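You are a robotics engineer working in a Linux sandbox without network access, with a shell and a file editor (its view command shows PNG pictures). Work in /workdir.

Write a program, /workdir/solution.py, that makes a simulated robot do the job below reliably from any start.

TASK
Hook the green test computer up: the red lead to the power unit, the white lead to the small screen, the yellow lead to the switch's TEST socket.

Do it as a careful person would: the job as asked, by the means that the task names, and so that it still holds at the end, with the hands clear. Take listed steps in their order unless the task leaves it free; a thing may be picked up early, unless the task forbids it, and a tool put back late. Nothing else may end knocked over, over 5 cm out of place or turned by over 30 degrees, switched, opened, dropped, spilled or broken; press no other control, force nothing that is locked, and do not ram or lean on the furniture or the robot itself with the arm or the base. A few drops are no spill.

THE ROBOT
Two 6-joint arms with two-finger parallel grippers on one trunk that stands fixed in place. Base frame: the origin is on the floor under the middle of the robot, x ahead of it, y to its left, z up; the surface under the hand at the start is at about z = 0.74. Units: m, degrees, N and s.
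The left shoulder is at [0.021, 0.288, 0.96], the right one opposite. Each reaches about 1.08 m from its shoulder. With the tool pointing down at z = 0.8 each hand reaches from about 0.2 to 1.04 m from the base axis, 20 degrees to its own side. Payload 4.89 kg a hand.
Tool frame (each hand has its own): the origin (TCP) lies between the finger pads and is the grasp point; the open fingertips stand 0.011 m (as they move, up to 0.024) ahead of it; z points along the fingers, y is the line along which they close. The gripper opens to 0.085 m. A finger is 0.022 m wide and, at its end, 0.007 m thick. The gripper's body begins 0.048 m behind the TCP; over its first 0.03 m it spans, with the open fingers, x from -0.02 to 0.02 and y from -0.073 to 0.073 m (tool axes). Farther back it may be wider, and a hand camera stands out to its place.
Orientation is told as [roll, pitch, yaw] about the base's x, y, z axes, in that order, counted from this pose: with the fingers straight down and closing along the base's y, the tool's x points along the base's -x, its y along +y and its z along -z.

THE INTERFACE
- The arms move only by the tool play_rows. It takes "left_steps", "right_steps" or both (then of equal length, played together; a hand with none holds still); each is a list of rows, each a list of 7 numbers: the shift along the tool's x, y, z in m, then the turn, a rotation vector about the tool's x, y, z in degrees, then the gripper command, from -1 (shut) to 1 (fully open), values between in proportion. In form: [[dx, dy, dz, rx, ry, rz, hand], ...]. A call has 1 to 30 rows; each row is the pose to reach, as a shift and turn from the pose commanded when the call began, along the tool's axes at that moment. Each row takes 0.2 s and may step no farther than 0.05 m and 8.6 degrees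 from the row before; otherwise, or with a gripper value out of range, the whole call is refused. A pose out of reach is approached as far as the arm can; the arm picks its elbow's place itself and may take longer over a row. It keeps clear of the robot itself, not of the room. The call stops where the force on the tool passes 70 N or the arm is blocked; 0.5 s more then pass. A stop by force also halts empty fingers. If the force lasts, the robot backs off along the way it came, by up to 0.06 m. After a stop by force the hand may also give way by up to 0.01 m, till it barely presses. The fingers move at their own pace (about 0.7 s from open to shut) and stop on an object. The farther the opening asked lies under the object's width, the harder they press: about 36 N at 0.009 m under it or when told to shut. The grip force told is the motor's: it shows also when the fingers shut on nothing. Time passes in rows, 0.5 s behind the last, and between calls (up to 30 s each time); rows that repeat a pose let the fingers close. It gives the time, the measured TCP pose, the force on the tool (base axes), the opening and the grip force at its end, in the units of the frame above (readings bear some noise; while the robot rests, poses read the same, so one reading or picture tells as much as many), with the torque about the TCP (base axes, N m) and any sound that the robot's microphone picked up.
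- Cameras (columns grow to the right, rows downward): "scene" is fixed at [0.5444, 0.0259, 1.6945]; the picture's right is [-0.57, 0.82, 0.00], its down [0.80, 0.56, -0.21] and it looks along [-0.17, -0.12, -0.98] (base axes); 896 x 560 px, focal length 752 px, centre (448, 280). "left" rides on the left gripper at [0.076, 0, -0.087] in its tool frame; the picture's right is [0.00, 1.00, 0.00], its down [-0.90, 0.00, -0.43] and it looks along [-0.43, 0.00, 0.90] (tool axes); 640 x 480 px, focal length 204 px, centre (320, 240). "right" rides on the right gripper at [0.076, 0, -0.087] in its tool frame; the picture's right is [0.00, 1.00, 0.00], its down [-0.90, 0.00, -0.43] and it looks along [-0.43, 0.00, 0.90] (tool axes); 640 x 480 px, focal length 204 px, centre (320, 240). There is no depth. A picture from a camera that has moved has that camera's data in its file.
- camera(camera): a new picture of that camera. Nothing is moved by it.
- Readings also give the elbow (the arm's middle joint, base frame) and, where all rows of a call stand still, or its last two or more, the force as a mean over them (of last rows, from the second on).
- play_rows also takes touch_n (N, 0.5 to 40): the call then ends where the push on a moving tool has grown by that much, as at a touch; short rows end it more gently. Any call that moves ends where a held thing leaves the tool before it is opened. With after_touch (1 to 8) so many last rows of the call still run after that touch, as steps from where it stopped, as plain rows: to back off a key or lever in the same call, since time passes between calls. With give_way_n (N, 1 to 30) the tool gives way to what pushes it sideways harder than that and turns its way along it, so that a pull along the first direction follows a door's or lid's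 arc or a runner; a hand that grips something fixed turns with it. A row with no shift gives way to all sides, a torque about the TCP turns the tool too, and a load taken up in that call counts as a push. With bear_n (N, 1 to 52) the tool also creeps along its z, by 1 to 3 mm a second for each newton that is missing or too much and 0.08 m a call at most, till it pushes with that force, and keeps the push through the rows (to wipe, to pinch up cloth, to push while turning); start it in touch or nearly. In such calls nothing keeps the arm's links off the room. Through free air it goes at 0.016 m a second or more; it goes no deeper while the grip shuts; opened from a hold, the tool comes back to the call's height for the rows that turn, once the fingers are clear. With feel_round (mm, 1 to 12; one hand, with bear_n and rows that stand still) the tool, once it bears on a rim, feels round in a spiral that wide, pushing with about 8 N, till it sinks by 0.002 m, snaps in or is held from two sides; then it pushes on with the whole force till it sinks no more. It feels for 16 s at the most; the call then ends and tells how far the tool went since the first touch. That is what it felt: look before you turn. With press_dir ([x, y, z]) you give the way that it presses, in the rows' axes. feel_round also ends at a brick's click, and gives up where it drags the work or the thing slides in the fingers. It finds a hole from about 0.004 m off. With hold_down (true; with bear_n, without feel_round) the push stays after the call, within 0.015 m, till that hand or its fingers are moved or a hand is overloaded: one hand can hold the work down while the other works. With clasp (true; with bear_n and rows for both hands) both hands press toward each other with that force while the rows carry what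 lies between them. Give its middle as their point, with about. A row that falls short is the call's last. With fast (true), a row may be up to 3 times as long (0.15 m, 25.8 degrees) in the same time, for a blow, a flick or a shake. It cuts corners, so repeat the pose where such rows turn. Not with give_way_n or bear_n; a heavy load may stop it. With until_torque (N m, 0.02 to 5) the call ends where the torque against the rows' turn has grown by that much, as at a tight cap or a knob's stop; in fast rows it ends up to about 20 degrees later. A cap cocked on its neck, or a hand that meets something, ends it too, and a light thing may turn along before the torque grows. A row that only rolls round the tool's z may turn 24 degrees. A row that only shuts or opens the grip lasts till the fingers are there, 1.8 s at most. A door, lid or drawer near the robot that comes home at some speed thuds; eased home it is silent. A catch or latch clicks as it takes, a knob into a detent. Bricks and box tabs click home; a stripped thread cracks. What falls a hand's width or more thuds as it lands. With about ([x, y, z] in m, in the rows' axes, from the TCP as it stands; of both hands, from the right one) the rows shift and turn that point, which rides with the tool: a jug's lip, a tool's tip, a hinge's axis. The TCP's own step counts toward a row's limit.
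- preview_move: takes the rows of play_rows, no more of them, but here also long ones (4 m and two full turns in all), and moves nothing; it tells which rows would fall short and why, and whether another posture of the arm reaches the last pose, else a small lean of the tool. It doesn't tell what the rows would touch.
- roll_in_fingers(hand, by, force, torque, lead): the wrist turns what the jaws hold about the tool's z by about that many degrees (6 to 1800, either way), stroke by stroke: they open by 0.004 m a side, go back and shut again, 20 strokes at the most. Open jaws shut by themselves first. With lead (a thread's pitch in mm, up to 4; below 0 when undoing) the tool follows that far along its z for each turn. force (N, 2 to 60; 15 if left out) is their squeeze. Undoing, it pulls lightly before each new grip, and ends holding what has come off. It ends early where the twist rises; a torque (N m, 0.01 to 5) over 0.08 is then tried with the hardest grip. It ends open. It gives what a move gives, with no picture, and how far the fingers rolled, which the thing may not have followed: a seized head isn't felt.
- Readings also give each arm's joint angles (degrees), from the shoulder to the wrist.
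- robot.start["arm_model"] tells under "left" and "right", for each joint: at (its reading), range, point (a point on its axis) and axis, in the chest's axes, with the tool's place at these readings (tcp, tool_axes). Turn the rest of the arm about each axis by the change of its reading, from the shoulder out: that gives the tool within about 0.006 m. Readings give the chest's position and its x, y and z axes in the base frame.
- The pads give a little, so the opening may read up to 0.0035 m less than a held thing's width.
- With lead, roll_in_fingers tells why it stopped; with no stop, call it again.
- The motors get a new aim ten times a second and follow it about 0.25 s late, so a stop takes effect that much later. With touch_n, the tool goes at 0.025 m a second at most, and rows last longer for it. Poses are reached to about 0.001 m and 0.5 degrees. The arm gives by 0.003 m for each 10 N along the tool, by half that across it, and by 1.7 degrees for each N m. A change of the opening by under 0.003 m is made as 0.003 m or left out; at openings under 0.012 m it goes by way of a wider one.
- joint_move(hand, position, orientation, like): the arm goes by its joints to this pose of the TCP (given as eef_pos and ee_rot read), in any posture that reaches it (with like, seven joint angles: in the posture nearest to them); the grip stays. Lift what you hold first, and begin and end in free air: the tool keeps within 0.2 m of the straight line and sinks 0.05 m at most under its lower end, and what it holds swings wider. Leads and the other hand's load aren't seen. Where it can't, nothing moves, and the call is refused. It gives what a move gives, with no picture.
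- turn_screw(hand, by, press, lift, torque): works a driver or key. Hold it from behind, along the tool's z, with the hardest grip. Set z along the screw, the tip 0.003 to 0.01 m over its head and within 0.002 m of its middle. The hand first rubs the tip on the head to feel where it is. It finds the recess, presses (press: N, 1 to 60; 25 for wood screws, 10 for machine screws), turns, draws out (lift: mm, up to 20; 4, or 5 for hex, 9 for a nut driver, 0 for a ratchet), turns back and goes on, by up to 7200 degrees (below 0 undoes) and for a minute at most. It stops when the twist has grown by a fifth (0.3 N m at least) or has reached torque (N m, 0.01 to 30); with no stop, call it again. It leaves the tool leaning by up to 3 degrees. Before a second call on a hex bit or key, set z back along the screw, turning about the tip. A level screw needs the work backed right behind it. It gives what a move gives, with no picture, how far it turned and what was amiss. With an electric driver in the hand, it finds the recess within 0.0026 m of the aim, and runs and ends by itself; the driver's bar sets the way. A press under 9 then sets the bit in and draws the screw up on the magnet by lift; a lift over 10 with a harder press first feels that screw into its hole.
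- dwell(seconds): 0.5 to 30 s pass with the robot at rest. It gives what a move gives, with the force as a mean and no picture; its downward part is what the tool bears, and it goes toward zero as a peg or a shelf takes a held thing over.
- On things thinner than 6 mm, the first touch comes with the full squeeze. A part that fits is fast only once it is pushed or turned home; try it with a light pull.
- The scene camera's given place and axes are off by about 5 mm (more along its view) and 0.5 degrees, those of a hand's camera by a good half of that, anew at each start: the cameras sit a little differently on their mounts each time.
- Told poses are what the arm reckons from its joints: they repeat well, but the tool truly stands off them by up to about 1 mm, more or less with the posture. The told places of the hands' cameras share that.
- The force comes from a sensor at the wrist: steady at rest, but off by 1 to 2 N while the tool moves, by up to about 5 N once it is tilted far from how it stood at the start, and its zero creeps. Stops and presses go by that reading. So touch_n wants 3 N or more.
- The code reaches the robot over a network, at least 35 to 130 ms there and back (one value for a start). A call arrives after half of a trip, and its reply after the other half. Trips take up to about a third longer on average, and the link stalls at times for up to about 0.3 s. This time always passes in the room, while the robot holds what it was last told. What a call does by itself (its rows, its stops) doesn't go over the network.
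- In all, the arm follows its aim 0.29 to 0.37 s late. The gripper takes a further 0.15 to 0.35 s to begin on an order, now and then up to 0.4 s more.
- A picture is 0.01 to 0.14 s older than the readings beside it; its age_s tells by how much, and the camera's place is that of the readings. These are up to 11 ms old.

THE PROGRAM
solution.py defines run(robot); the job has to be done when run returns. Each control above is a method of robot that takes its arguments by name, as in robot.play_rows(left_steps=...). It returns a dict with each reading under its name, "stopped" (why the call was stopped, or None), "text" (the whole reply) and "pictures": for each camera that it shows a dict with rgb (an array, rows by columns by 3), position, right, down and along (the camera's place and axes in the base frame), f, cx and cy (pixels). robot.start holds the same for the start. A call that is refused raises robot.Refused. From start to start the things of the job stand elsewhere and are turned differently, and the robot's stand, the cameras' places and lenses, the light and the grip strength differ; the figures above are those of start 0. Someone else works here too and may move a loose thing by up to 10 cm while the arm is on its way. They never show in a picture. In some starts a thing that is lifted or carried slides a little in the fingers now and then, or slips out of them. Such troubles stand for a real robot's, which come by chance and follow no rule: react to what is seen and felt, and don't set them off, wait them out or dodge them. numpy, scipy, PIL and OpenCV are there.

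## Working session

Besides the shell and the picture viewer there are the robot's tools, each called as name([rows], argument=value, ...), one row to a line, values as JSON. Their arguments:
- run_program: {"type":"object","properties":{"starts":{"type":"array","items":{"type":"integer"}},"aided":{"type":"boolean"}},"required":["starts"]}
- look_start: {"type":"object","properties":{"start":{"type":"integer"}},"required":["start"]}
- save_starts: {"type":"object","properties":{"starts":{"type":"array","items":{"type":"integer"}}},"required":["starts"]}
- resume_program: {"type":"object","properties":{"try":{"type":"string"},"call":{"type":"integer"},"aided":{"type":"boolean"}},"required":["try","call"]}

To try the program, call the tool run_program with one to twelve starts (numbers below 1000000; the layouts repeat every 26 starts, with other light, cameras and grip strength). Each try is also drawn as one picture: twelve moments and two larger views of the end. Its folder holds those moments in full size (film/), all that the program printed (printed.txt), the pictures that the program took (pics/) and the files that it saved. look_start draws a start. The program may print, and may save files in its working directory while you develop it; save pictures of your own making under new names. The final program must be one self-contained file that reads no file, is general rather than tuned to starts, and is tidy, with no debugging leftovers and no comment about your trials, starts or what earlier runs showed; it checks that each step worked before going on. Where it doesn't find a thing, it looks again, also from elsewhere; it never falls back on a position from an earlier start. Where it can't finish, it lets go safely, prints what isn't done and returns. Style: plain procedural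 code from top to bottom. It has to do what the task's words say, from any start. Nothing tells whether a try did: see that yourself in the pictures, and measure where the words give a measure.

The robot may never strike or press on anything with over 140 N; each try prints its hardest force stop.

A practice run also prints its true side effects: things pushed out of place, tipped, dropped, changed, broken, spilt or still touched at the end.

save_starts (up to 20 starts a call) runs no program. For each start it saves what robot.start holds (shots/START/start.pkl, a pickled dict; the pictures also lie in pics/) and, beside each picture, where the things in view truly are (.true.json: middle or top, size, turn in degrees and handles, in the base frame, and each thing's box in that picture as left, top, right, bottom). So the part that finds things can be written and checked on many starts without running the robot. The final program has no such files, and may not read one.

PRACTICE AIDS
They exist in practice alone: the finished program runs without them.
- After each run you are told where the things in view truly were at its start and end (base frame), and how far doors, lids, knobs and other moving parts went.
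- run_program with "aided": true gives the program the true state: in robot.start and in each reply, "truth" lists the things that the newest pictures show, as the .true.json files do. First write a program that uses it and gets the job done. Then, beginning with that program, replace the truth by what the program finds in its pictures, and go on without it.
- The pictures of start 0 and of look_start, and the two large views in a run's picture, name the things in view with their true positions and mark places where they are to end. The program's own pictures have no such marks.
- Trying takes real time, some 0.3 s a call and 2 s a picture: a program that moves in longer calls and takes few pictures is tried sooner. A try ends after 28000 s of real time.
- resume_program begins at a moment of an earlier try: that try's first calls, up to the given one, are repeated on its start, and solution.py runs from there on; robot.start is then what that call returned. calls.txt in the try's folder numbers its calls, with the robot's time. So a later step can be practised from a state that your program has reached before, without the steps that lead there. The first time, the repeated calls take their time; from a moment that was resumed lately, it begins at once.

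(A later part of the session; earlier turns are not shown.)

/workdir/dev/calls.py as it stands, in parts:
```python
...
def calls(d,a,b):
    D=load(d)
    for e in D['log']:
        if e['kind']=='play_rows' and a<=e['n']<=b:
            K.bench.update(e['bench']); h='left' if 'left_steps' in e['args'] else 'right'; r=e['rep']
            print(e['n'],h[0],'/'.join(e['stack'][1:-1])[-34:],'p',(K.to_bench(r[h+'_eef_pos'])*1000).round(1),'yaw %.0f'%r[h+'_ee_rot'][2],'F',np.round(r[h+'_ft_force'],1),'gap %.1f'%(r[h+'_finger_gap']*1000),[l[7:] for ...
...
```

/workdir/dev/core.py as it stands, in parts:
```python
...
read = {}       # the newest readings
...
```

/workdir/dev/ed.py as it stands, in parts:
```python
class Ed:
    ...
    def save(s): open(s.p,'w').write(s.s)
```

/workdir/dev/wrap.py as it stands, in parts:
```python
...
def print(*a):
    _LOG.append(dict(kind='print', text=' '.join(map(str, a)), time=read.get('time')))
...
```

run_program(starts=[11164,12179,13194,14209,15224,16239,17254,18269,19284,20299,21314,22329])

```text
start 11164: the program ran to its end; ended at 456 s after 316 calls; force stops 0; side effects: none; picture: runs/025_start11164/film.png
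truly, at the start (base frame, m): red lead middle [0.631, 0.008, 0.744]; red plug middle [0.683, 0.097, 0.746], turned -60.0 degrees; red plug middle [0.734, -0.013, 0.746], turned -74.0 degrees; white lead middle [0.594, -0.027, 0.742]; white plug middle [0.755, 0.024, 0.746], turned -129.0 degrees; white plug middle [0.605, -0.219, 0.746], turned -135.0 degrees; yellow lead middle [0.71, -0.154, 0.743]; yellow plug middle [0.798, -0.144, 0.746], turned -112.0 degrees; yellow plug middle [0.765, -0.224, 0.746], turned -112.0 degrees; yellow clamp bar middle [0.61, 0.35, 0.745], turned -88.0 degrees; red tray middle [0.72, 0.285, 0.753], turned -90.0 degrees
truly, at the end (base frame, m): red lead middle [0.72, 0.04, 0.767]; red plug middle [0.804, 0.09, 0.776], turned -90.0 degrees; red plug middle [0.806, -0.01, 0.776], turned -90.0 degrees; white lead middle [0.698, -0.205, 0.756]; white plug middle [0.805, -0.062, 0.776], turned -90.0 degrees; white plug middle [0.804, -0.35, 0.776], turned -90.0 degrees; yellow lead middle [0.73, -0.157, 0.77]; yellow plug middle [0.807, -0.114, 0.776], turned -90.0 degrees; yellow plug middle [0.807, -0.2, 0.776], turned -90.0 degrees; yellow clamp bar middle [0.61, 0.35, 0.745], turned -88.0 degrees; battery unit case middle [0.715, 0.46, 0.765], turned -90.0 degrees; red tray middle [0.72, 0.285, 0.753], turned -90.0 degrees
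The red plug is home: power unit.
The red plug is home: POWER.
The white plug is home: screen.
Pulling the white plug clear by its cable.
The white plug is home: VIDEO.
Pulling the yellow plug clear by its cable.
The yellow plug is home: NETWORK.
The yellow plug is home: TEST.

start 12179: the program ran to its end; ended at 504 s after 327 calls; force stops 0; side effects: none; picture: runs/025_start12179/film.png
truly, at the start (base frame, m): red lead middle [0.722, 0.007, 0.743]; red plug middle [0.787, 0.082, 0.746], turned -70.0 degrees; red plug middle [0.819, -0.013, 0.746], turned -71.0 degrees; white lead middle [0.705, -0.076, 0.743]; white plug middle [0.839, 0.032, 0.746], turned -105.0 degrees; white plug middle [0.783, -0.248, 0.746], turned -111.0 degrees; yellow lead middle [0.752, -0.149, 0.743]; yellow plug middle [0.815, -0.087, 0.746], turned -75.0 degrees; yellow plug middle [0.838, -0.17, 0.746], turned -75.0 degrees; red tray middle [0.77, 0.285, 0.753], turned -90.0 degrees; yellow clamp bar middle [0.66, 0.35, 0.745], turned -88.0 degrees; battery unit case middle [0.765, 0.46, 0.765], turned -90.0 degrees; pencil middle [0.985, 0.255, 0.744], turned 8.0 degrees; blue battery middle [0.662, 0.505, 0.749], turned -2.0 degrees; parts bin middle [0.99, 0.4, 0.802], turned -90.0 degrees
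truly, at the end (base frame, m): red lead middle [0.77, 0.04, 0.767]; red plug middle [0.855, 0.09, 0.776], turned -90.0 degrees; red plug middle [0.855, -0.01, 0.776], turned -90.0 degrees; white lead middle [0.749, -0.205, 0.756]; white plug middle [0.855, -0.062, 0.776], turned -90.0 degrees; white plug middle [0.855, -0.35, 0.776], turned -90.0 degrees; yellow lead middle [0.78, -0.157, 0.77]; yellow plug middle [0.857, -0.114, 0.776], turned -90.0 degrees; yellow plug middle [0.856, -0.2, 0.776], turned -90.0 degrees; yellow clamp bar middle [0.66, 0.35, 0.745], turned -88.0 degrees; battery unit case middle [0.765, 0.46, 0.765], turned -90.0 degrees; red tray middle [0.77, 0.285, 0.753], turned -90.0 degrees
Laying the yellow plug aside.
Laying the white plug aside.
The red plug is home: power unit.
The red plug is home: POWER.
The white plug is home: screen.
The white plug is home: VIDEO.
The yellow plug is home: TEST.
The yellow plug is home: NETWORK.

start 13194: the program ran to its end; ended at 470 s after 307 calls; force stops 0; side effects: none; picture: runs/025_start13194/film.png
truly, at the start (base frame, m): red lead middle [0.65, -0.029, 0.743]; red plug middle [0.705, 0.053, 0.746], turned -64.0 degrees; red plug middle [0.749, -0.037, 0.746], turned -64.0 degrees; white lead middle [0.7, -0.227, 0.743]; white plug middle [0.806, -0.082, 0.746], turned -87.0 degrees; white plug middle [0.813, -0.368, 0.746], turned -90.0 degrees; yellow lead middle [0.711, -0.179, 0.743]; yellow plug middle [0.792, -0.139, 0.746], turned -92.0 degrees; yellow plug middle [0.785, -0.224, 0.746], turned -92.0 degrees; yellow clamp bar middle [0.66, 0.35, 0.745], turned -88.0 degrees; red tray middle [0.77, 0.285, 0.753], turned -90.0 degrees
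truly, at the end (base frame, m): red lead middle [0.77, 0.04, 0.767]; red plug middle [0.855, 0.09, 0.776], turned -90.0 degrees; red plug middle [0.854, -0.01, 0.776], turned -90.0 degrees; white lead middle [0.75, -0.206, 0.755]; white plug middle [0.855, -0.062, 0.776], turned -90.0 degrees; white plug middle [0.855, -0.35, 0.776], turned -90.0 degrees; yellow lead middle [0.78, -0.157, 0.769]; yellow plug middle [0.857, -0.114, 0.776], turned -90.0 degrees; yellow plug middle [0.857, -0.2, 0.776], turned -90.0 degrees; yellow clamp bar middle [0.66, 0.35, 0.745], turned -88.0 degrees; battery unit case middle [0.765, 0.46, 0.765], turned -90.0 degrees; red tray middle [0.77, 0.285, 0.753], turned -90.0 degrees
The red plug is home: power unit.
The red plug is home: POWER.
The white plug is home: VIDEO.
The white plug is home: screen.
The yellow plug is home: NETWORK.
The yellow plug is home: TEST.

start 14209: the program ran to its end; ended at 436 s after 279 calls; force stops 0; side effects: none; picture: runs/025_start14209/film.png
truly, at the start (base frame, m): red lead middle [0.71, 0.057, 0.743]; red plug middle [0.798, 0.101, 0.746], turned -93.0 degrees; red plug middle [0.792, 0.002, 0.746], turned -93.0 degrees; white lead middle [0.64, -0.151, 0.742]; white plug middle [0.79, -0.051, 0.746], turned -109.0 degrees; white plug middle [0.695, -0.323, 0.746], turned -109.0 degrees; yellow lead middle [0.701, -0.165, 0.743]; yellow plug middle [0.787, -0.144, 0.746], turned -105.0 degrees; yellow plug middle [0.764, -0.227, 0.746], turned -105.0 degrees; yellow clamp bar middle [0.66, 0.35, 0.745], turned -88.0 degrees; red tray middle [0.77, 0.285, 0.753], turned -90.0 degrees
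truly, at the end (base frame, m): red lead middle [0.77, 0.04, 0.768]; red plug middle [0.855, 0.09, 0.776], turned -90.0 degrees; red plug middle [0.855, -0.01, 0.776], turned -90.0 degrees; white lead middle [0.749, -0.205, 0.755]; white plug middle [0.854, -0.062, 0.776], turned -90.0 degrees; white plug middle [0.855, -0.35, 0.776], turned -90.0 degrees; yellow lead middle [0.78, -0.157, 0.768]; yellow plug middle [0.857, -0.114, 0.776], turned -90.0 degrees; yellow plug middle [0.856, -0.2, 0.776], turned -90.0 degrees; yellow clamp bar middle [0.66, 0.35, 0.745], turned -88.0 degrees; battery unit case middle [0.765, 0.46, 0.765], turned -90.0 degrees; red tray middle [0.77, 0.285, 0.753], turned -90.0 degrees
The red plug is home: POWER.
The red plug is home: power unit.
The white plug is home: screen.
The white plug is home: VIDEO.
The yellow plug is home: NETWORK.
The yellow plug is home: TEST.

start 15224: the program ran to its end; ended at 402 s after 274 calls; force stops 0; side effects: none; picture: runs/025_start15224/film.png
truly, at the start (base frame, m): red lead middle [0.646, -0.045, 0.743]; red plug middle [0.739, -0.013, 0.746], turned -101.0 degrees; red plug middle [0.72, -0.111, 0.746], turned -101.0 degrees; white lead middle [0.621, -0.321, 0.743]; white plug middle [0.722, -0.172, 0.746], turned -87.0 degrees; white plug middle [0.736, -0.46, 0.746], turned -87.0 degrees; yellow lead middle [0.675, -0.267, 0.743]; yellow plug middle [0.749, -0.219, 0.746], turned -86.0 degrees; yellow plug middle [0.755, -0.304, 0.746], turned -86.0 degrees; red tray middle [0.72, 0.185, 0.753], turned -90.0 degrees; yellow clamp bar middle [0.61, 0.25, 0.745], turned -88.0 degrees
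truly, at the end (base frame, m): red lead middle [0.721, -0.06, 0.766]; red plug middle [0.805, -0.01, 0.776], turned -90.0 degrees; red plug middle [0.806, -0.11, 0.776], turned -90.0 degrees; white lead middle [0.699, -0.305, 0.756]; white plug middle [0.805, -0.162, 0.776], turned -90.0 degrees; white plug middle [0.804, -0.45, 0.776], turned -91.0 degrees; yellow lead middle [0.73, -0.257, 0.769]; yellow plug middle [0.807, -0.214, 0.776], turned -90.0 degrees; yellow plug middle [0.807, -0.3, 0.776], turned -90.0 degrees; yellow clamp bar middle [0.61, 0.25, 0.745], turned -88.0 degrees; battery unit case middle [0.715, 0.36, 0.765], turned -90.0 degrees; red tray middle [0.72, 0.185, 0.753], turned -90.0 degrees
The red plug is home: power unit.
The red plug is home: POWER.
The white plug is home: VIDEO.
The white plug is home: screen.
The yellow plug is home: NETWORK.
The yellow plug is home: TEST.

start 16239: the program ran to its end; ended at 538 s after 333 calls; force stops 0; side effects: none; picture: runs/025_start16239/film.png
truly, at the start (base frame, m): red lead middle [0.668, -0.018, 0.744]; red plug middle [0.76, 0.018, 0.746], turned -99.0 degrees; red plug middle [0.745, -0.081, 0.746], turned -99.0 degrees; white lead middle [0.701, -0.161, 0.743]; white plug middle [0.815, -0.022, 0.746], turned -92.0 degrees; white plug middle [0.803, -0.309, 0.746], turned -92.0 degrees; yellow lead middle [0.72, -0.1, 0.743]; yellow plug middle [0.805, -0.077, 0.746], turned -104.0 degrees; yellow plug middle [0.784, -0.16, 0.746], turned -104.0 degrees; yellow clamp bar middle [0.66, 0.3, 0.745], turned -88.0 degrees; red tray middle [0.77, 0.235, 0.753], turned -90.0 degrees; blue battery middle [0.662, 0.455, 0.749], turned -2.0 degrees; battery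 unit case middle [0.765, 0.41, 0.765], turned -90.0 degrees
truly, at the end (base frame, m): red lead middle [0.77, -0.01, 0.767]; red plug middle [0.856, 0.04, 0.776], turned -90.0 degrees; red plug middle [0.854, -0.06, 0.776], turned -90.0 degrees; white lead middle [0.748, -0.255, 0.754]; white plug middle [0.854, -0.112, 0.776], turned -90.0 degrees; white plug middle [0.855, -0.4, 0.775], turned -90.0 degrees; yellow lead middle [0.78, -0.207, 0.769]; yellow plug middle [0.856, -0.164, 0.776], turned -90.0 degrees; yellow plug middle [0.857, -0.25, 0.776], turned -90.0 degrees; yellow clamp bar middle [0.66, 0.3, 0.745], turned -88.0 degrees; battery unit case middle [0.765, 0.41, 0.765], turned -90.0 degrees; red tray middle [0.77, 0.235, 0.753], turned -90.0 degrees
The red plug is home: power unit.
The red plug is home: POWER.
Laying the yellow plug aside.
Laying the yellow plug aside.
The white plug is home: screen.
Pulling the white plug clear by its cable.
The white plug is home: VIDEO.
The yellow plug is home: TEST.
The yellow plug is home: NETWORK.

start 17254: the program ran to its end; ended at 461 s after 298 calls; force stops 0; side effects: none; picture: runs/025_start17254/film.png
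truly, at the start (base frame, m): red lead middle [0.683, 0.071, 0.743]; red plug middle [0.779, 0.093, 0.746], turned -107.0 degrees; red plug middle [0.75, -0.002, 0.746], turned -107.0 degrees; white lead middle [0.719, -0.124, 0.743]; white plug middle [0.821, 0.027, 0.746], turned -85.0 degrees; white plug middle [0.834, -0.26, 0.746], turned -87.0 degrees; yellow lead middle [0.695, -0.181, 0.745]; yellow plug middle [0.773, -0.137, 0.746], turned -89.0 degrees; yellow plug middle [0.773, -0.223, 0.747], turned -90.0 degrees; yellow clamp bar middle [0.66, 0.35, 0.745], turned -88.0 degrees; red tray middle [0.77, 0.285, 0.753], turned -90.0 degrees
truly, at the end (base frame, m): red lead middle [0.77, 0.04, 0.767]; red plug middle [0.855, 0.09, 0.776], turned -90.0 degrees; red plug middle [0.856, -0.01, 0.776], turned -90.0 degrees; white lead middle [0.76, -0.207, 0.759]; white plug middle [0.855, -0.062, 0.776], turned -90.0 degrees; white plug middle [0.855, -0.35, 0.776], turned -90.0 degrees; yellow lead middle [0.78, -0.158, 0.766]; yellow plug middle [0.856, -0.114, 0.776], turned -90.0 degrees; yellow plug middle [0.857, -0.2, 0.776], turned -90.0 degrees; yellow clamp bar middle [0.66, 0.35, 0.745], turned -88.0 degrees; battery unit case middle [0.765, 0.46, 0.765], turned -90.0 degrees; red tray middle [0.77, 0.285, 0.753], turned -90.0 degrees
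The red plug is home: POWER.
The red plug is home: power unit.
The white plug is home: screen.
Pulling the white plug clear by its cable.
The white plug is home: VIDEO.
The yellow plug is home: NETWORK.
The yellow plug is home: TEST.

start 18269: the program ran to its end; ended at 583 s after 398 calls; force stops 0; side effects: none; picture: runs/025_start18269/film.png
truly, at the start (base frame, m): red lead middle [0.729, -0.018, 0.743]; red plug middle [0.783, 0.064, 0.746], turned -64.0 degrees; red plug middle [0.827, -0.026, 0.746], turned -64.0 degrees; white lead middle [0.773, -0.312, 0.743]; white plug middle [0.853, -0.15, 0.746], turned -79.0 degrees; white plug middle [0.907, -0.433, 0.746], turned -79.0 degrees; yellow lead middle [0.707, -0.102, 0.744]; yellow plug middle [0.766, -0.036, 0.747], turned -71.0 degrees; yellow plug middle [0.794, -0.118, 0.746], turned -71.0 degrees; yellow clamp bar middle [0.66, 0.35, 0.745], turned -88.0 degrees; red tray middle [0.77, 0.285, 0.753], turned -90.0 degrees
truly, at the end (base frame, m): red lead middle [0.77, 0.04, 0.767]; red plug middle [0.854, 0.09, 0.776], turned -90.0 degrees; red plug middle [0.855, -0.01, 0.776], turned -90.0 degrees; white lead middle [0.762, -0.201, 0.759]; white plug middle [0.855, -0.062, 0.776], turned -90.0 degrees; white plug middle [0.855, -0.35, 0.776], turned -90.0 degrees; yellow lead middle [0.781, -0.159, 0.765]; yellow plug middle [0.857, -0.114, 0.776], turned -90.0 degrees; yellow plug middle [0.857, -0.2, 0.776], turned -90.0 degrees; yellow clamp bar middle [0.66, 0.35, 0.745], turned -88.0 degrees; battery unit case middle [0.765, 0.46, 0.765], turned -90.0 degrees; red tray middle [0.77, 0.285, 0.753], turned -90.0 degrees
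Laying the yellow plug aside.
Laying the yellow plug aside.
The red plug is home: power unit.
The red plug is home: POWER.
Pulling the white plug clear by its cable.
The white plug is home: VIDEO.
Pulling the white plug clear by its cable.
Pulling the white plug clear by its cable.
The white plug is home: screen.
The yellow plug is home: TEST.
The yellow plug is home: NETWORK.

start 19284: the program ran to its end; ended at 458 s after 321 calls; force stops 0; side effects: none; picture: runs/025_start19284/film.png
truly, at the start (base frame, m): red lead middle [0.556, -0.057, 0.743]; red plug middle [0.654, -0.046, 0.746], turned -113.0 degrees; red plug middle [0.614, -0.137, 0.746], turned -113.0 degrees; white lead middle [0.598, -0.321, 0.743]; white plug middle [0.684, -0.163, 0.746], turned -82.0 degrees; white plug middle [0.726, -0.448, 0.746], turned -82.0 degrees; yellow lead middle [0.624, -0.265, 0.743]; yellow plug middle [0.689, -0.205, 0.746], turned -77.0 degrees; yellow plug middle [0.709, -0.288, 0.746], turned -77.0 degrees; yellow clamp bar middle [0.56, 0.25, 0.745], turned -88.0 degrees; red tray middle [0.67, 0.185, 0.753], turned -90.0 degrees; battery unit case middle [0.665, 0.36, 0.765], turned -90.0 degrees; blue battery middle [0.562, 0.405, 0.749], turned -2.0 degrees
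truly, at the end (base frame, m): red lead middle [0.671, -0.06, 0.766]; red plug middle [0.756, -0.01, 0.776], turned -90.0 degrees; red plug middle [0.755, -0.11, 0.776], turned -90.0 degrees; white lead middle [0.649, -0.305, 0.755]; white plug middle [0.755, -0.162, 0.776], turned -90.0 degrees; white plug middle [0.754, -0.45, 0.776], turned -90.0 degrees; yellow lead middle [0.68, -0.257, 0.769]; yellow plug middle [0.757, -0.214, 0.776], turned -90.0 degrees; yellow plug middle [0.756, -0.3, 0.776], turned -90.0 degrees; yellow clamp bar middle [0.56, 0.25, 0.745], turned -88.0 degrees; battery unit case middle [0.665, 0.36, 0.765], turned -90.0 degrees; red tray middle [0.67, 0.185, 0.753], turned -90.0 degrees; insulating tape middle [0.795, 0.44, 0.749], turned -90.0 degrees
Laying the yellow plug aside.
The red plug is home: power unit.
The red plug is home: POWER.
The white plug is home: screen.
The white plug is home: VIDEO.
The yellow plug is home: TEST.
The yellow plug is home: NETWORK.

start 20299: the program ran to its end; ended at 430 s after 296 calls; force stops 0; side effects: none; picture: runs/025_start20299/film.png
truly, at the start (base frame, m): red lead middle [0.681, -0.012, 0.743]; red plug middle [0.756, 0.052, 0.746], turned -80.0 degrees; red plug middle [0.773, -0.046, 0.746], turned -80.0 degrees; white lead middle [0.643, -0.221, 0.743]; white plug middle [0.773, -0.097, 0.746], turned -100.0 degrees; white plug middle [0.726, -0.381, 0.746], turned -99.0 degrees; yellow lead middle [0.718, -0.233, 0.743]; yellow plug middle [0.801, -0.204, 0.746], turned -100.0 degrees; yellow plug middle [0.786, -0.289, 0.746], turned -100.0 degrees; yellow clamp bar middle [0.66, 0.3, 0.745], turned -88.0 degrees; red tray middle [0.77, 0.235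, 0.753], turned -90.0 degrees
truly, at the end (base frame, m): red lead middle [0.77, -0.009, 0.767]; red plug middle [0.856, 0.04, 0.776], turned -90.0 degrees; red plug middle [0.854, -0.06, 0.776], turned -90.0 degrees; white lead middle [0.748, -0.255, 0.755]; white plug middle [0.855, -0.112, 0.776], turned -90.0 degrees; white plug middle [0.854, -0.4, 0.776], turned -91.0 degrees; yellow lead middle [0.78, -0.207, 0.767]; yellow plug middle [0.857, -0.164, 0.776], turned -90.0 degrees; yellow plug middle [0.857, -0.25, 0.775], turned -90.0 degrees; yellow clamp bar middle [0.66, 0.3, 0.745], turned -88.0 degrees; battery unit case middle [0.765, 0.41, 0.765], turned -90.0 degrees; red tray middle [0.77, 0.235, 0.753], turned -90.0 degrees
The red plug is home: POWER.
The red plug is home: power unit.
The white plug is home: screen.
The white plug is home: VIDEO.
The yellow plug is home: NETWORK.
The yellow plug is home: TEST.

start 21314: the program ran to its end; ended at 506 s after 345 calls; force stops 0; side effects: none; picture: runs/025_start21314/film.png
truly, at the start (base frame, m): red lead middle [0.694, 0.03, 0.744]; red plug middle [0.774, 0.087, 0.746], turned -85.0 degrees; red plug middle [0.783, -0.013, 0.746], turned -85.0 degrees; white lead middle [0.689, -0.07, 0.743]; white plug middle [0.835, 0.036, 0.746], turned -107.0 degrees; white plug middle [0.75, -0.239, 0.746], turned -107.0 degrees; yellow lead middle [0.75, -0.17, 0.743]; yellow plug middle [0.804, -0.1, 0.746], turned -67.0 degrees; yellow plug middle [0.838, -0.18, 0.746], turned -67.0 degrees; yellow clamp bar middle [0.66, 0.35, 0.745], turned -88.0 degrees; red tray middle [0.77, 0.285, 0.753], turned -90.0 degrees; blue battery middle [0.662, 0.505, 0.749],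 turned -2.0 degrees; battery unit case middle [0.765, 0.46, 0.765], turned -90.0 degrees
truly, at the end (base frame, m): red lead middle [0.771, 0.04, 0.767]; red plug middle [0.855, 0.09, 0.776], turned -90.0 degrees; red plug middle [0.856, -0.01, 0.776], turned -90.0 degrees; white lead middle [0.749, -0.206, 0.755]; white plug middle [0.855, -0.062, 0.776], turned -90.0 degrees; white plug middle [0.855, -0.35, 0.776], turned -90.0 degrees; yellow lead middle [0.779, -0.157, 0.77]; yellow plug middle [0.856, -0.114, 0.776], turned -90.0 degrees; yellow plug middle [0.856, -0.2, 0.776], turned -90.0 degrees; yellow clamp bar middle [0.66, 0.35, 0.745], turned -88.0 degrees; battery unit case middle [0.765, 0.46, 0.765], turned -90.0 degrees; red tray middle [0.77, 0.285, 0.753], turned -90.0 degrees
Laying the yellow plug aside.
The red plug is home: power unit.
The red plug is home: POWER.
The white plug is home: screen.
Pulling the white plug clear by its cable.
The white plug is home: VIDEO.
The yellow plug is home: TEST.
The yellow plug is home: NETWORK.

start 22329: the program ran to its end; ended at 447 s after 300 calls; force stops 0; side effects: none; picture: runs/025_start22329/film.png
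truly, at the start (base frame, m): red lead middle [0.712, 0.081, 0.743]; red plug middle [0.806, 0.11, 0.746], turned -103.0 degrees; red plug middle [0.784, 0.012, 0.746], turned -103.0 degrees; white lead middle [0.66, -0.234, 0.743]; white plug middle [0.735, -0.07, 0.746], turned -78.0 degrees; white plug middle [0.796, -0.351, 0.746], turned -78.0 degrees; yellow lead middle [0.695, -0.189, 0.743]; yellow plug middle [0.75, -0.12, 0.746], turned -68.0 degrees; yellow plug middle [0.782, -0.2, 0.746], turned -68.0 degrees; yellow clamp bar middle [0.66, 0.35, 0.745], turned -88.0 degrees; red tray middle [0.77, 0.285, 0.753], turned -90.0 degrees
truly, at the end (base frame, m): red lead middle [0.77, 0.04, 0.767]; red plug middle [0.855, 0.09, 0.776], turned -90.0 degrees; red plug middle [0.854, -0.01, 0.776], turned -90.0 degrees; white lead middle [0.749, -0.206, 0.755]; white plug middle [0.855, -0.062, 0.776], turned -90.0 degrees; white plug middle [0.855, -0.35, 0.776], turned -90.0 degrees; yellow lead middle [0.78, -0.157, 0.769]; yellow plug middle [0.857, -0.114, 0.776], turned -90.0 degrees; yellow plug middle [0.857, -0.2, 0.776], turned -90.0 degrees; yellow clamp bar middle [0.66, 0.35, 0.745], turned -88.0 degrees; battery unit case middle [0.765, 0.46, 0.765], turned -90.0 degrees; red tray middle [0.77, 0.285, 0.753], turned -90.0 degrees
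Laying the yellow plug aside.
The red plug is home: POWER.
The red plug is home: power unit.
The white plug is home: VIDEO.
The white plug is home: screen.
The yellow plug is home: TEST.
The yellow plug is home: NETWORK.
```

```bash
cd /workdir && ls runs/025_start11164/film | head -20; python3 - <<'E'
import glob
from PIL import Image, ImageDraw
ds=sorted(glob.glob('runs/025_start*'))
W=Image.new('RGB',(4*480,3*330))
for i,d in enumerate(ds):
    fs=sorted(glob.glob(d+'/film/*'))
    print(d,[f.split('/')[-1] for f in fs][-3:], Image.open(fs[-1]).size)
E
sed -n 195,290p runs/024_start5074/calls.txt | tr '\n' ';'; echo; ls runs/024_start5074/pics | tr '\n' ' '; grep -n "def push_home" -A75 solution.py
```

```text
00_0s.png
01_27s.png
02_51s.png
03_71s.png
04_98s.png
05_127s.png
06_163s.png
07_203s.png
08_255s.png
09_300s.png
10_376s.png
11_456s.png
runs/025_start11164 ['09_300s.png', '10_376s.png', '11_456s.png'] (640, 400)
runs/025_start12179 ['09_341s.png', '10_424s.png', '11_504s.png'] (640, 400)
runs/025_start13194 ['09_306s.png', '10_380s.png', '11_470s.png'] (640, 400)
runs/025_start14209 ['09_287s.png', '10_360s.png', '11_436s.png'] (640, 400)
runs/025_start15224 ['09_278s.png', '10_327s.png', '11_402s.png'] (640, 400)
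runs/025_start16239 ['09_357s.png', '10_442s.png', '11_538s.png'] (640, 400)
runs/025_start17254 ['09_315s.png', '10_390s.png', '11_461s.png'] (640, 400)
runs/025_start18269 ['09_379s.png', '10_524s.png', '11_583s.png'] (640, 400)
runs/025_start19284 ['09_305s.png', '10_377s.png', '11_458s.png'] (640, 400)
runs/025_start20299 ['09_294s.png', '10_367s.png', '11_430s.png'] (640, 400)
runs/025_start21314 ['09_334s.png', '10_411s.png', '11_506s.png'] (640, 400)
runs/025_start22329 ['09_301s.png', '10_373s.png', '11_447s.png'] (640, 400)
195 255.6 s preview_move;196 258.4 s play_rows;197 258.4 s camera;198 258.9 s preview_move;199 260.9 s play_rows;200 264.3 s play_rows;201 266.2 s play_rows;202 269.6 s play_rows;203 270.7 s play_rows;204 272.9 s play_rows;205 274.4 s play_rows;206 275.6 s play_rows;207 277.0 s play_rows;208 278.5 s play_rows;209 279.9 s play_rows;210 281.3 s play_rows;211 282.8 s play_rows;212 284.2 s play_rows;213 285.6 s play_rows;214 287.1 s play_rows;215 288.5 s play_rows;216 289.5 s play_rows;217 291.4 s play_rows;218 293.6 s play_rows;219 293.6 s preview_move;220 295.6 s play_rows;221 295.7 s camera;222 297.2 s preview_move;223 300.0 s play_rows;224 300.0 s camera;225 301.0 s preview_move;226 301.0 s preview_move;227 301.1 s preview_move;228 303.3 s play_rows;229 303.4 s camera;230 304.4 s preview_move;231 306.4 s play_rows;232 309.9 s play_rows;233 311.7 s play_rows;234 315.2 s play_rows;235 324.8 s play_rows;236 327.1 s play_rows;237 328.5 s play_rows;238 329.9 s play_rows;239 331.4 s play_rows;240 332.8 s play_rows;241 334.3 s play_rows;242 335.7 s play_rows;243 337.1 s play_rows;244 338.6 s play_rows;245 340.0 s play_rows;246 341.4 s play_rows;247 342.7 s play_rows;248 343.9 s play_rows;249 345.1 s play_rows;250 346.4 s play_rows;251 348.0 s play_rows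;252 350.3 s play_rows;253 350.3 s preview_move;254 353.5 s play_rows;255 353.6 s camera;256 354.7 s preview_move;257 357.5 s play_rows;258 357.6 s camera;259 358.8 s preview_move;260 358.8 s preview_move;261 358.9 s preview_move;262 361.7 s play_rows;263 361.8 s camera;264 362.7 s preview_move;265 362.8 s preview_move;266 364.4 s play_rows;267 367.9 s play_rows;268 369.7 s play_rows;269 371.9 s play_rows;270 373.8 s play_rows;271 375.2 s play_rows;272 377.1 s play_rows;273 379.1 s play_rows;274 379.1 s preview_move;275 381.9 s play_rows;276 382.0 s camera;277 382.7 s preview_move;278 385.4 s play_rows;279 385.4 s camera;280 386.4 s preview_move;281 386.4 s preview_move;282 386.5 s preview_move;283 389.3 s play_rows;284 389.4 s camera;285 390.3 s preview_move;286 390.4 s preview_move;287 392.4 s play_rows;288 395.9 s play_rows;289 397.7 s play_rows;290 399.9 s play_rows;
000_left.json 000_left.png 000_right.json 000_right.png 000_scene.json 000_scene.png 004_right.json 004_right.png 009_left.json 009_left.png 013_left.json 013_left.png 018_right.json 018_right.png 021_right.json 021_right.png 024_right.json 024_right.png 028_right.json 028_right.png 031_right.json 031_right.png 034_right.json 034_right.png 038_right.json 038_right.png 041_right.json 041_right.png 045_right.json 045_right.png 051_left.json 051_left.png 055_left.json 055_left.png 058_left.json 058_left.png 064_right.json 064_right.png 067_right.json 067_right.png 071_right.json 071_right.png 074_right.json 074_right.png 078_right.json 078_right.png 084_left.json 084_left.png 088_left.json 088_left.png 091_left.json 091_left.png 097_right.json 097_right.png 101_right.json 101_right.png 115_right.json 115_right.png 131_right.json 131_right.png 134_right.json 134_right.png 149_left.json 149_left.png 178_right.json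 178_right.png 181_right.json 181_right.png 186_right.json 186_right.png 201_right.json 201_right.png 204_right.json 204_right.png 209_right.json 209_right.png 220_right.json 220_right.png 224_right.json 224_right.png 229_right.json 229_right.png 255_right.json 255_right.png 259_right.json 259_right.png 264_right.json 264_right.png 292_right.json 292_right.png 295_right.json 295_right.png 301_right.json 301_right.png 315_right.json 315_right.png 318_right.json 318_right.png 323_right.json 323_right.png 337_right.json 337_right.png 340_right.json 340_right.png 345_right.json 345_right.png 374_right.json 374_right.png 377_right.json 377_right.png 382_right.json 382_right.png 411_right.json 411_right.png 414_right.json 414_right.png 419_right.json 419_right.png 445_right.json 445_right.png 448_right.json 448_right.png 451_right.json 451_right.png 454_right.json 454_right.png 457_right.json 457_right.png 462_left.json 462_left.png 1059:def push_home(robot, hand, name):
1060-    """Puts the held plug into a socket, trying a little aside where it meets the rim. True if it holds."""
1061-    held, mouth = aim[hand]['held'], sockets[name]['place']
1062-    at_mouth = mouth + [-GRIP_BACK - HALF_BODY - LEADS[held['colour']]['tip'], 0, held['over']]
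1063-    if not carry(robot, hand, at_mouth - [0.007, 0, 0]):
1064-        return False
1065-    for left, up in ((0, 0), (0, 1), (0, -1), (1, 0), (-1, 0), (0, 2)):
1066-        front = at_mouth + [-0.003, 0.0018 * left, 0.0018 * up]
1067-        for _ in range(3):
1068-            move(robot, hand, front, step=0.003, rest=2)
1069-            if np.linalg.norm((here(hand) - front)[1:]) < 0.0005:
1070-                break
1071-        entered, is_in = press_in(robot, hand, mouth, at_mouth)
1072-        if is_in and holds_fast(robot, hand):
1073-            return True
1074-        move(robot, hand, front, step=0.002)
1075-        if entered or not still_holds(hand):
1076-            break
1077-    return False
1078-
1079-
1080-# ---------------------------------------------------------------- the job
1081-
1082-def socket_of(colour, plugs, plug):
1083-    """The socket that a loose plug is meant for: the left plug goes to the left socket."""
1084-    names = sorted((name for name in LEADS[colour]['sockets'] if not sockets[name]['plugged']),
1085-                   key=lambda name: sockets[name]['place'][1])
1086-    if len(plugs[colour]) == len(names):
1087-        return names[[pose is plug for pose in plugs[colour]].index(True)]
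1088-    return min(names, key=lambda name: abs(sockets[name]['place'][1] - plug[1]))
1089-
1090-
1091-def first_to_move(colour, plugs):
1092-    """The plug that moves away from its twin, so that its cable doesn't come to hang over that."""
1093-    targets = [sockets[name]['place'][1] for name in LEADS[colour]['sockets']]
1094-    return plugs[colour][0 if np.mean([pose[1] for pose in plugs[colour]]) > np.mean(targets) else -1]
1095-
1096-
1097-def lane_of(colour, plugs, plug):
1098-    """The y of the socket that a loose plug is meant for."""
1099-    return sockets[socket_of(colour, plugs, plug)]['place'][1]
1100-
1101-
1102-def plug_in_the_way(views, plugs):
1103-    """A plug of a later lead that lies where an earlier one will hang, or its twin if that must make room."""
1104-    for colour in reversed(list(plugs)[1:]):
1105-        for plug in plugs[colour]:
1106-            lane = lane_of(colour, plugs, plug)
1107-            if leeway(colour, plug) < 0:
1108-                by = pinned_by(views, colour, plug, lane)
1109-                if by is None or is_home(by):
1110-                    twin = first_to_move(colour, plugs)
1111-                    return colour, twin if (twin[1] - lane) * np.sign(twin[1] - plug[1]) < 0.05 else plug
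1112-    return None
1113-
1114-
1115-def plug_next_to(views, plugs, colour):
1116-    """The plug of a later lead with most of this lead around it: it may hide or hem in a plug of this one."""
1117-    around = np.arange(-0.026, 0.027, 0.002)
1118-    best, most = None, 0.02
1119-    for other in list(plugs)[1:]:
1120-        for plug in plugs[other]:
1121-            view = view_of(views, plug)
1122-            lead = np.maximum(view[colour], view['patch'] * (colour == 'white'))
1123-            share = sample(view, lead, spread_out(plug, around - 0.01, around), 0.008).mean()
1124-            if share > most:
1125-                best, most = (other, plug), share
1126-    return best
1127-
1128-
1129-def handle(robot, views, plugs, colour, plug, plug_in, tries):
1130-    """Takes one step with a plug: frees it, lays it near its socket, or plugs it in."""
1131-    name, lane = socket_of(colour, plugs, plug), lane_of(colour, plugs, plug)
1132-    hand = hand_for(robot, plug, sockets[name]['hand'])
1133-    if hand is None:
1134-        raise CannotFinish(f'the {colour} plug lies out of reach')
```

```bash
cd /workdir && python3 - <<'E'
import glob, json, numpy as np, cv2
from PIL import Image, ImageDraw
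# end pictures of the last 24 tries: the switch as the film camera sees it
ds=sorted(glob.glob('runs/025_start*'))
W=Image.new('RGB',(4*480,3*360))
for i,d in enumerate(ds):
    f=sorted(glob.glob(d+'/film/*'))[-1]
    im=Image.open(f).convert('RGB')
    a=np.asarray(im).astype(int)
    m=(a[...,1]>a[...,0]+25)&(a[...,1]>a[...,2]+15)
    ys,xs=np.nonzero(m)
    cx,cy=int(np.median(xs))+30,int(np.median(ys))-10
    c=im.crop((cx-160,cy-120,cx+160,cy+120)).resize((480,360),Image.LANCZOS)
    ImageDraw.Draw(c).text((4,4),d.split('start')[1],fill=(255,255,0))
    W.paste(c,((i%4)*480,(i//4)*360))
W.save('dev/ends025.png')
E
sed -n 175,222p runs/024_start5074/calls.txt | tr '\n' ';'; echo; grep -n "def press_in" -A45 solution.py; grep -n "def carry" -A25 solution.py; grep -n "def still_holds" -A8 solution.py
```

```text
175 231.8 s preview_move;176 231.9 s preview_move;177 231.9 s preview_move;178 234.6 s play_rows;179 234.6 s camera;180 235.1 s preview_move;181 236.6 s play_rows;182 240.0 s play_rows;183 242.0 s play_rows;184 245.5 s play_rows;185 248.2 s play_rows;186 250.1 s play_rows;187 250.1 s preview_move;188 251.9 s play_rows;189 252.0 s camera;190 252.5 s preview_move;191 255.1 s play_rows;192 255.1 s camera;193 255.5 s preview_move;194 255.5 s preview_move;195 255.6 s preview_move;196 258.4 s play_rows;197 258.4 s camera;198 258.9 s preview_move;199 260.9 s play_rows;200 264.3 s play_rows;201 266.2 s play_rows;202 269.6 s play_rows;203 270.7 s play_rows;204 272.9 s play_rows;205 274.4 s play_rows;206 275.6 s play_rows;207 277.0 s play_rows;208 278.5 s play_rows;209 279.9 s play_rows;210 281.3 s play_rows;211 282.8 s play_rows;212 284.2 s play_rows;213 285.6 s play_rows;214 287.1 s play_rows;215 288.5 s play_rows;216 289.5 s play_rows;217 291.4 s play_rows;218 293.6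 s play_rows;219 293.6 s preview_move;220 295.6 s play_rows;221 295.7 s camera;222 297.2 s preview_move;
1037:def press_in(robot, hand, mouth, at_mouth):
1038-    """Pushes the held plug forward and rocks it where it binds. Returns whether it entered and whether it is in."""
1039-    tip = LEADS[aim[hand]['held']['colour']]['tip']
1040-    sounds, rocks, entered = len(heard), list(ROCKING), False
1041-    for _ in range(16 + len(ROCKING)):
1042-        depth = here(hand)[0] - at_mouth[0]
1043-        entered = entered or depth > 0.003
1044-        if any('snap' in sound for sound in heard[sounds:]):
1045-            return True, True
1046-        if not still_holds(hand) or depth > tip + 0.005:
1047-            break
1048-        if push_felt(hand) < (22 if entered else 14):
1049-            shift(robot, hand, [0.002, 0, 0], step=0.001)
1050-        elif len(rocks) == len(ROCKING) and depth > tip - 0.001:
1051-            return True, True
1052-        elif entered and rocks:
1053-            pitch_about(robot, hand, mouth, rocks.pop(0))
1054-        else:
1055-            break
1056-    return entered, False
1057-
1058-
1059-def push_home(robot, hand, name):
1060-    """Puts the held plug into a socket, trying a little aside where it meets the rim. True if it holds."""
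1061-    held, mouth = aim[hand]['held'], sockets[name]['place']
1062-    at_mouth = mouth + [-GRIP_BACK - HALF_BODY - LEADS[held['colour']]['tip'], 0, held['over']]
1063-    if not carry(robot, hand, at_mouth - [0.007, 0, 0]):
1064-        return False
1065-    for left, up in ((0, 0), (0, 1), (0, -1), (1, 0), (-1, 0), (0, 2)):
1066-        front = at_mouth + [-0.003, 0.0018 * left, 0.0018 * up]
1067-        for _ in range(3):
1068-            move(robot, hand, front, step=0.003, rest=2)
1069-            if np.linalg.norm((here(hand) - front)[1:]) < 0.0005:
1070-                break
1071-        entered, is_in = press_in(robot, hand, mouth, at_mouth)
1072-        if is_in and holds_fast(robot, hand):
1073-            return True
1074-        move(robot, hand, front, step=0.002)
1075-        if entered or not still_holds(hand):
1076-            break
1077-    return False
1078-
1079-
1080-# ---------------------------------------------------------------- the job
1081-
1082-def socket_of(colour, plugs, plug):
1002:def carry(robot, hand, place):
1003-    """Carries the held plug over everything to a place, pointing at the units."""
1004-    return (rise(robot, hand, touch=8) and move(robot, hand, [*place[:2], TRAVEL], step=0.01, touch=8)
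1005-            and move(robot, hand, place, step=0.01, touch=6) and still_holds(hand))
1006-
1007-
1008-def put_down(robot, hand, spot=None):
1009-    """Lays the held plug on the mat: at this spot, or else right below and a little away from the units."""
1010-    held = aim[hand]['held']
1011-    if read[hand + '_finger_gap'] > CABLE / 2:
1012-        z = table[hand] + held['over'] + LEADS[held['colour']]['height'] / 2
1013-        if spot is None:
1014-            shift(robot, hand, [min(0, -0.06 - here(hand)[0]), 0, 0], step=0.01, touch=6)
1015-        else:
1016-            carry(robot, hand, [*spot, z + 0.015])
1017-        if not shift(robot, hand, [0, 0, z - here(hand)[2]], step=0.005, touch=4) and still_holds(hand):
1018-            # A plug that has tipped in the fingers meets the mat early; pressed down in a light grip it comes level.
1019-            set_gap(robot, hand, read[hand + '_finger_gap'] - 0.002)
1020-            shift(robot, hand, [0, 0, z - here(hand)[2]], step=0.002, touch=25)
1021-    let_go(robot, hand)
1022-
1023-
1024-def holds_fast(robot, hand):
1025-    """Tries a plug in its socket with a light pull, and then takes the strain off."""
1026-    start = here(hand)
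1027-    shift(robot, hand, start - to_bench(aim[hand]['place']) - [0.001, 0, 0], step=0.003, rest=2)
998:def still_holds(hand):
999-    return abs(read[hand + '_finger_gap'] - LEADS[aim[hand]['held']['colour']]['width']) < 0.0025
1000-
1001-
1002-def carry(robot, hand, place):
1003-    """Carries the held plug over everything to a place, pointing at the units."""
1004-    return (rise(robot, hand, touch=8) and move(robot, hand, [*place[:2], TRAVEL], step=0.01, touch=8)
1005-            and move(robot, hand, place, step=0.01, touch=6) and still_holds(hand))
1006-
```

View /workdir/dev/ends025.png

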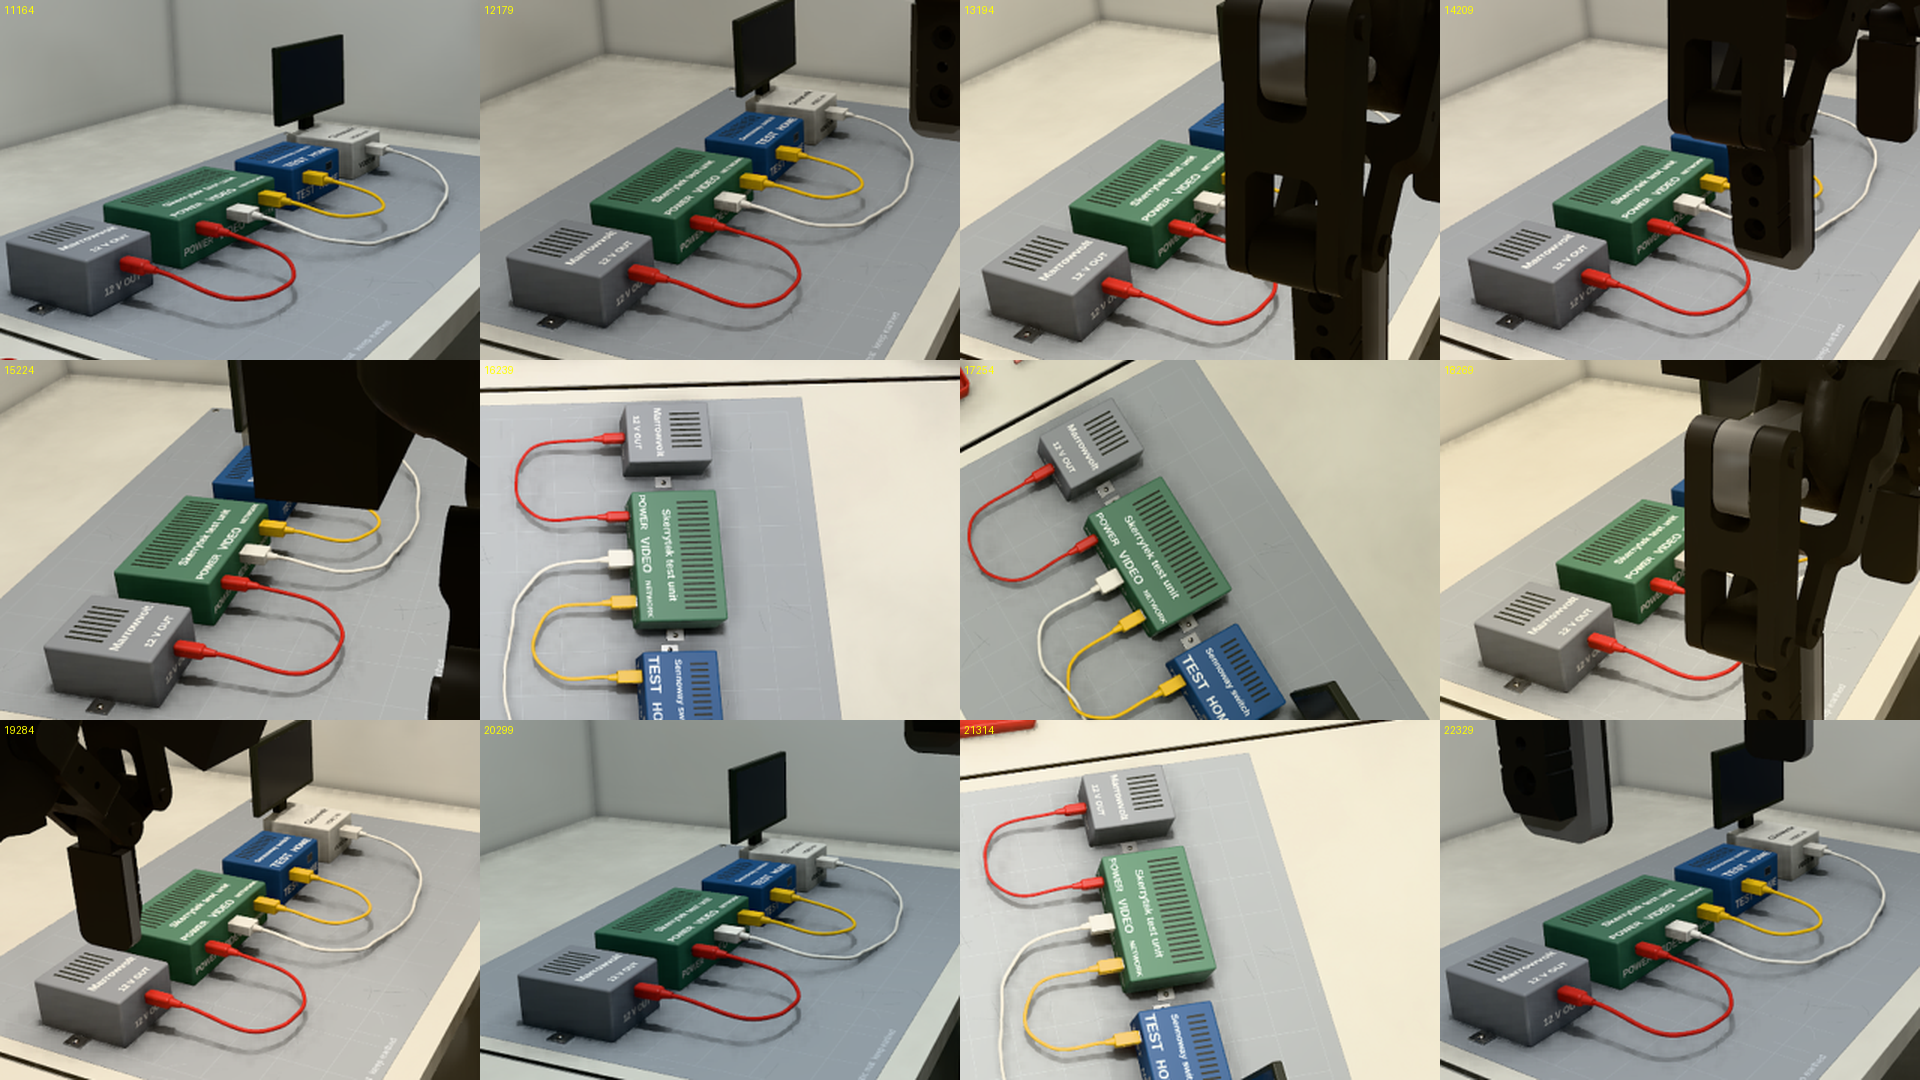

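```bash
cd /workdir && python3 - <<'E'
import glob, numpy as np
from PIL import Image, ImageDraw
W=Image.new('RGB',(4*480,2*360))
for i,s in enumerate((13194,14209,15224,18269)):
    fs=sorted(glob.glob(f'runs/025_start{s}/pics/*_right.png'))
    for j,f in enumerate(fs[-3:-1]):
        im=Image.open(f).convert('RGB').crop((160,120,480,360)).resize((480,360),Image.LANCZOS)
        ImageDraw.Draw(im).text((4,4),f'{s} '+f.split('/')[-1],fill=(255,255,0))
        W.paste(im,(i*480,j*360))
W.save('dev/ends025b.png')
print(open('runs/024_start337/calls.txt').read().replace('\n',';')[5200:])
print(' '.join(sorted(f.split('/')[-1] for f in glob.glob('runs/024_start337/pics/*.png'))))
W=Image.new('RGB',(4*480,360))
for i,n in enumerate((209,220,224,229)):
    im=Image.open(f'runs/024_start5074/pics/{n}_right.png').convert('RGB').resize((480,360),Image.LANCZOS)
    ImageDraw.Draw(im).text((4,4),str(n),fill=(255,255,0))
    W.paste(im,(i*480,0))
W.save('dev/retry5074.png')
E
```

```text
s;244 386.7 s play_rows;245 388.2 s play_rows;246 389.8 s play_rows;247 391.2 s play_rows;248 392.6 s play_rows;249 394.0 s play_rows;250 396.0 s play_rows;251 397.7 s play_rows;252 399.1 s play_rows;253 400.5 s play_rows;254 401.9 s play_rows;255 403.4 s play_rows;256 404.8 s play_rows;257 406.8 s play_rows;258 408.2 s play_rows;259 409.6 s play_rows;260 411.0 s play_rows;261 412.4 s play_rows;262 413.9 s play_rows;263 415.7 s play_rows;264 417.3 s play_rows;265 418.7 s play_rows;266 420.1 s play_rows;267 421.6 s play_rows;268 423.0 s play_rows;269 424.8 s play_rows;270 426.4 s play_rows;271 427.8 s play_rows;272 429.2 s play_rows;273 430.6 s play_rows;274 432.0 s play_rows;275 433.4 s play_rows;276 434.9 s play_rows;277 436.3 s play_rows;278 437.7 s play_rows;279 439.1 s play_rows;280 440.5 s play_rows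;281 442.0 s play_rows;282 443.4 s play_rows;283 444.8 s play_rows;284 446.2 s play_rows;285 447.6 s play_rows;286 449.0 s play_rows;287 450.5 s play_rows;288 451.9 s play_rows;289 453.3 s play_rows;290 454.7 s play_rows;291 456.1 s play_rows;292 457.5 s play_rows;293 459.0 s play_rows;294 460.4 s play_rows;295 461.9 s play_rows;296 463.3 s play_rows;297 466.5 s play_rows;298 468.6 s play_rows;299 470.6 s play_rows;300 472.4 s play_rows;301 475.5 s play_rows;302 475.6 s preview_move;303 478.0 s play_rows;304 478.1 s camera;305 479.3 s preview_move;306 482.3 s play_rows;307 482.4 s camera;308 483.5 s preview_move;309 483.6 s preview_move;310 483.7 s preview_move;311 486.1 s play_rows;312 486.4 s camera;313 487.1 s preview_move;314 488.7 s play_rows;315 492.3 s play_rows;316 494.3 s play_rows;317 498.0 s play_rows;318 500.1 s play_rows;319 502.5 s play_rows;320 504.1 s play_rows;321 505.5 s play_rows;322 506.9 s play_rows;323 508.3 s play_rows;324 509.7 s play_rows;325 511.1 s play_rows;326 512.5 s play_rows;327 513.9 s play_rows;328 515.3 s play_rows;329 516.8 s play_rows;330 518.2 s play_rows;331 519.6 s play_rows;332 521.0 s play_rows;333 522.4 s play_rows;334 523.9 s play_rows;335 525.5 s play_rows;336 526.9 s play_rows;337 528.3 s play_rows;338 529.5 s play_rows;339 531.4 s play_rows;340 533.9 s play_rows;341 534.0 s preview_move;342 536.4 s play_rows;343 536.5 s camera;344 537.6 s preview_move;345 540.6 s play_rows;346 540.7 s camera;347 541.6 s preview_move;348 541.8 s preview_move;349 541.9 s preview_move;350 544.1 s play_rows;351 544.2 s camera;352 544.6 s preview_move;353 547.0 s play_rows;354 550.6 s play_rows;355 552.9 s play_rows;356 556.5 s play_rows;357 558.5 s play_rows;358 560.9 s play_rows;359 562.5 s play_rows;360 563.9 s play_rows;361 565.4 s play_rows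;362 566.8 s play_rows;363 568.2 s play_rows;364 569.6 s play_rows;365 571.0 s play_rows;366 572.4 s play_rows;367 573.8 s play_rows;368 575.2 s play_rows;369 576.6 s play_rows;370 578.3 s play_rows;371 579.5 s play_rows;372 581.7 s play_rows;373 584.1 s play_rows;374 584.2 s preview_move;375 586.5 s play_rows;376 586.6 s camera;377 587.0 s preview_move;378 589.3 s play_rows;379 589.4 s camera;380 589.9 s preview_move;381 591.9 s play_rows;382 592.0 s camera;383 592.6 s preview_move;384 594.4 s play_rows;385 594.5 s camera;386 595.1 s preview_move;387 596.9 s play_rows;388 597.0 s camera;389 599.0 s play_rows;390 602.6 s play_rows;391 602.7 s preview_move;392 606.9 s play_rows;393 607.1 s camera;394 609.1 s play_rows;395 612.5 s play_rows;
000_left.png 000_right.png 000_scene.png 005_right.png 010_left.png 013_left.png 018_right.png 022_right.png 025_right.png 029_right.png 032_right.png 036_right.png 039_right.png 043_right.png 046_right.png 052_left.png 056_left.png 059_left.png 066_right.png 069_right.png 073_right.png 076_right.png 080_right.png 086_left.png 090_left.png 093_left.png 100_right.png 103_right.png 118_left.png 148_right.png 151_right.png 164_right.png 191_right.png 194_right.png 200_right.png 227_right.png 230_right.png 235_right.png 260_right.png 263_right.png 268_right.png 348_right.png 351_right.png 356_right.png 389_right.png 392_right.png 397_right.png 423_right.png 427_right.png 430_right.png 433_right.png 436_right.png 441_left.png
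```

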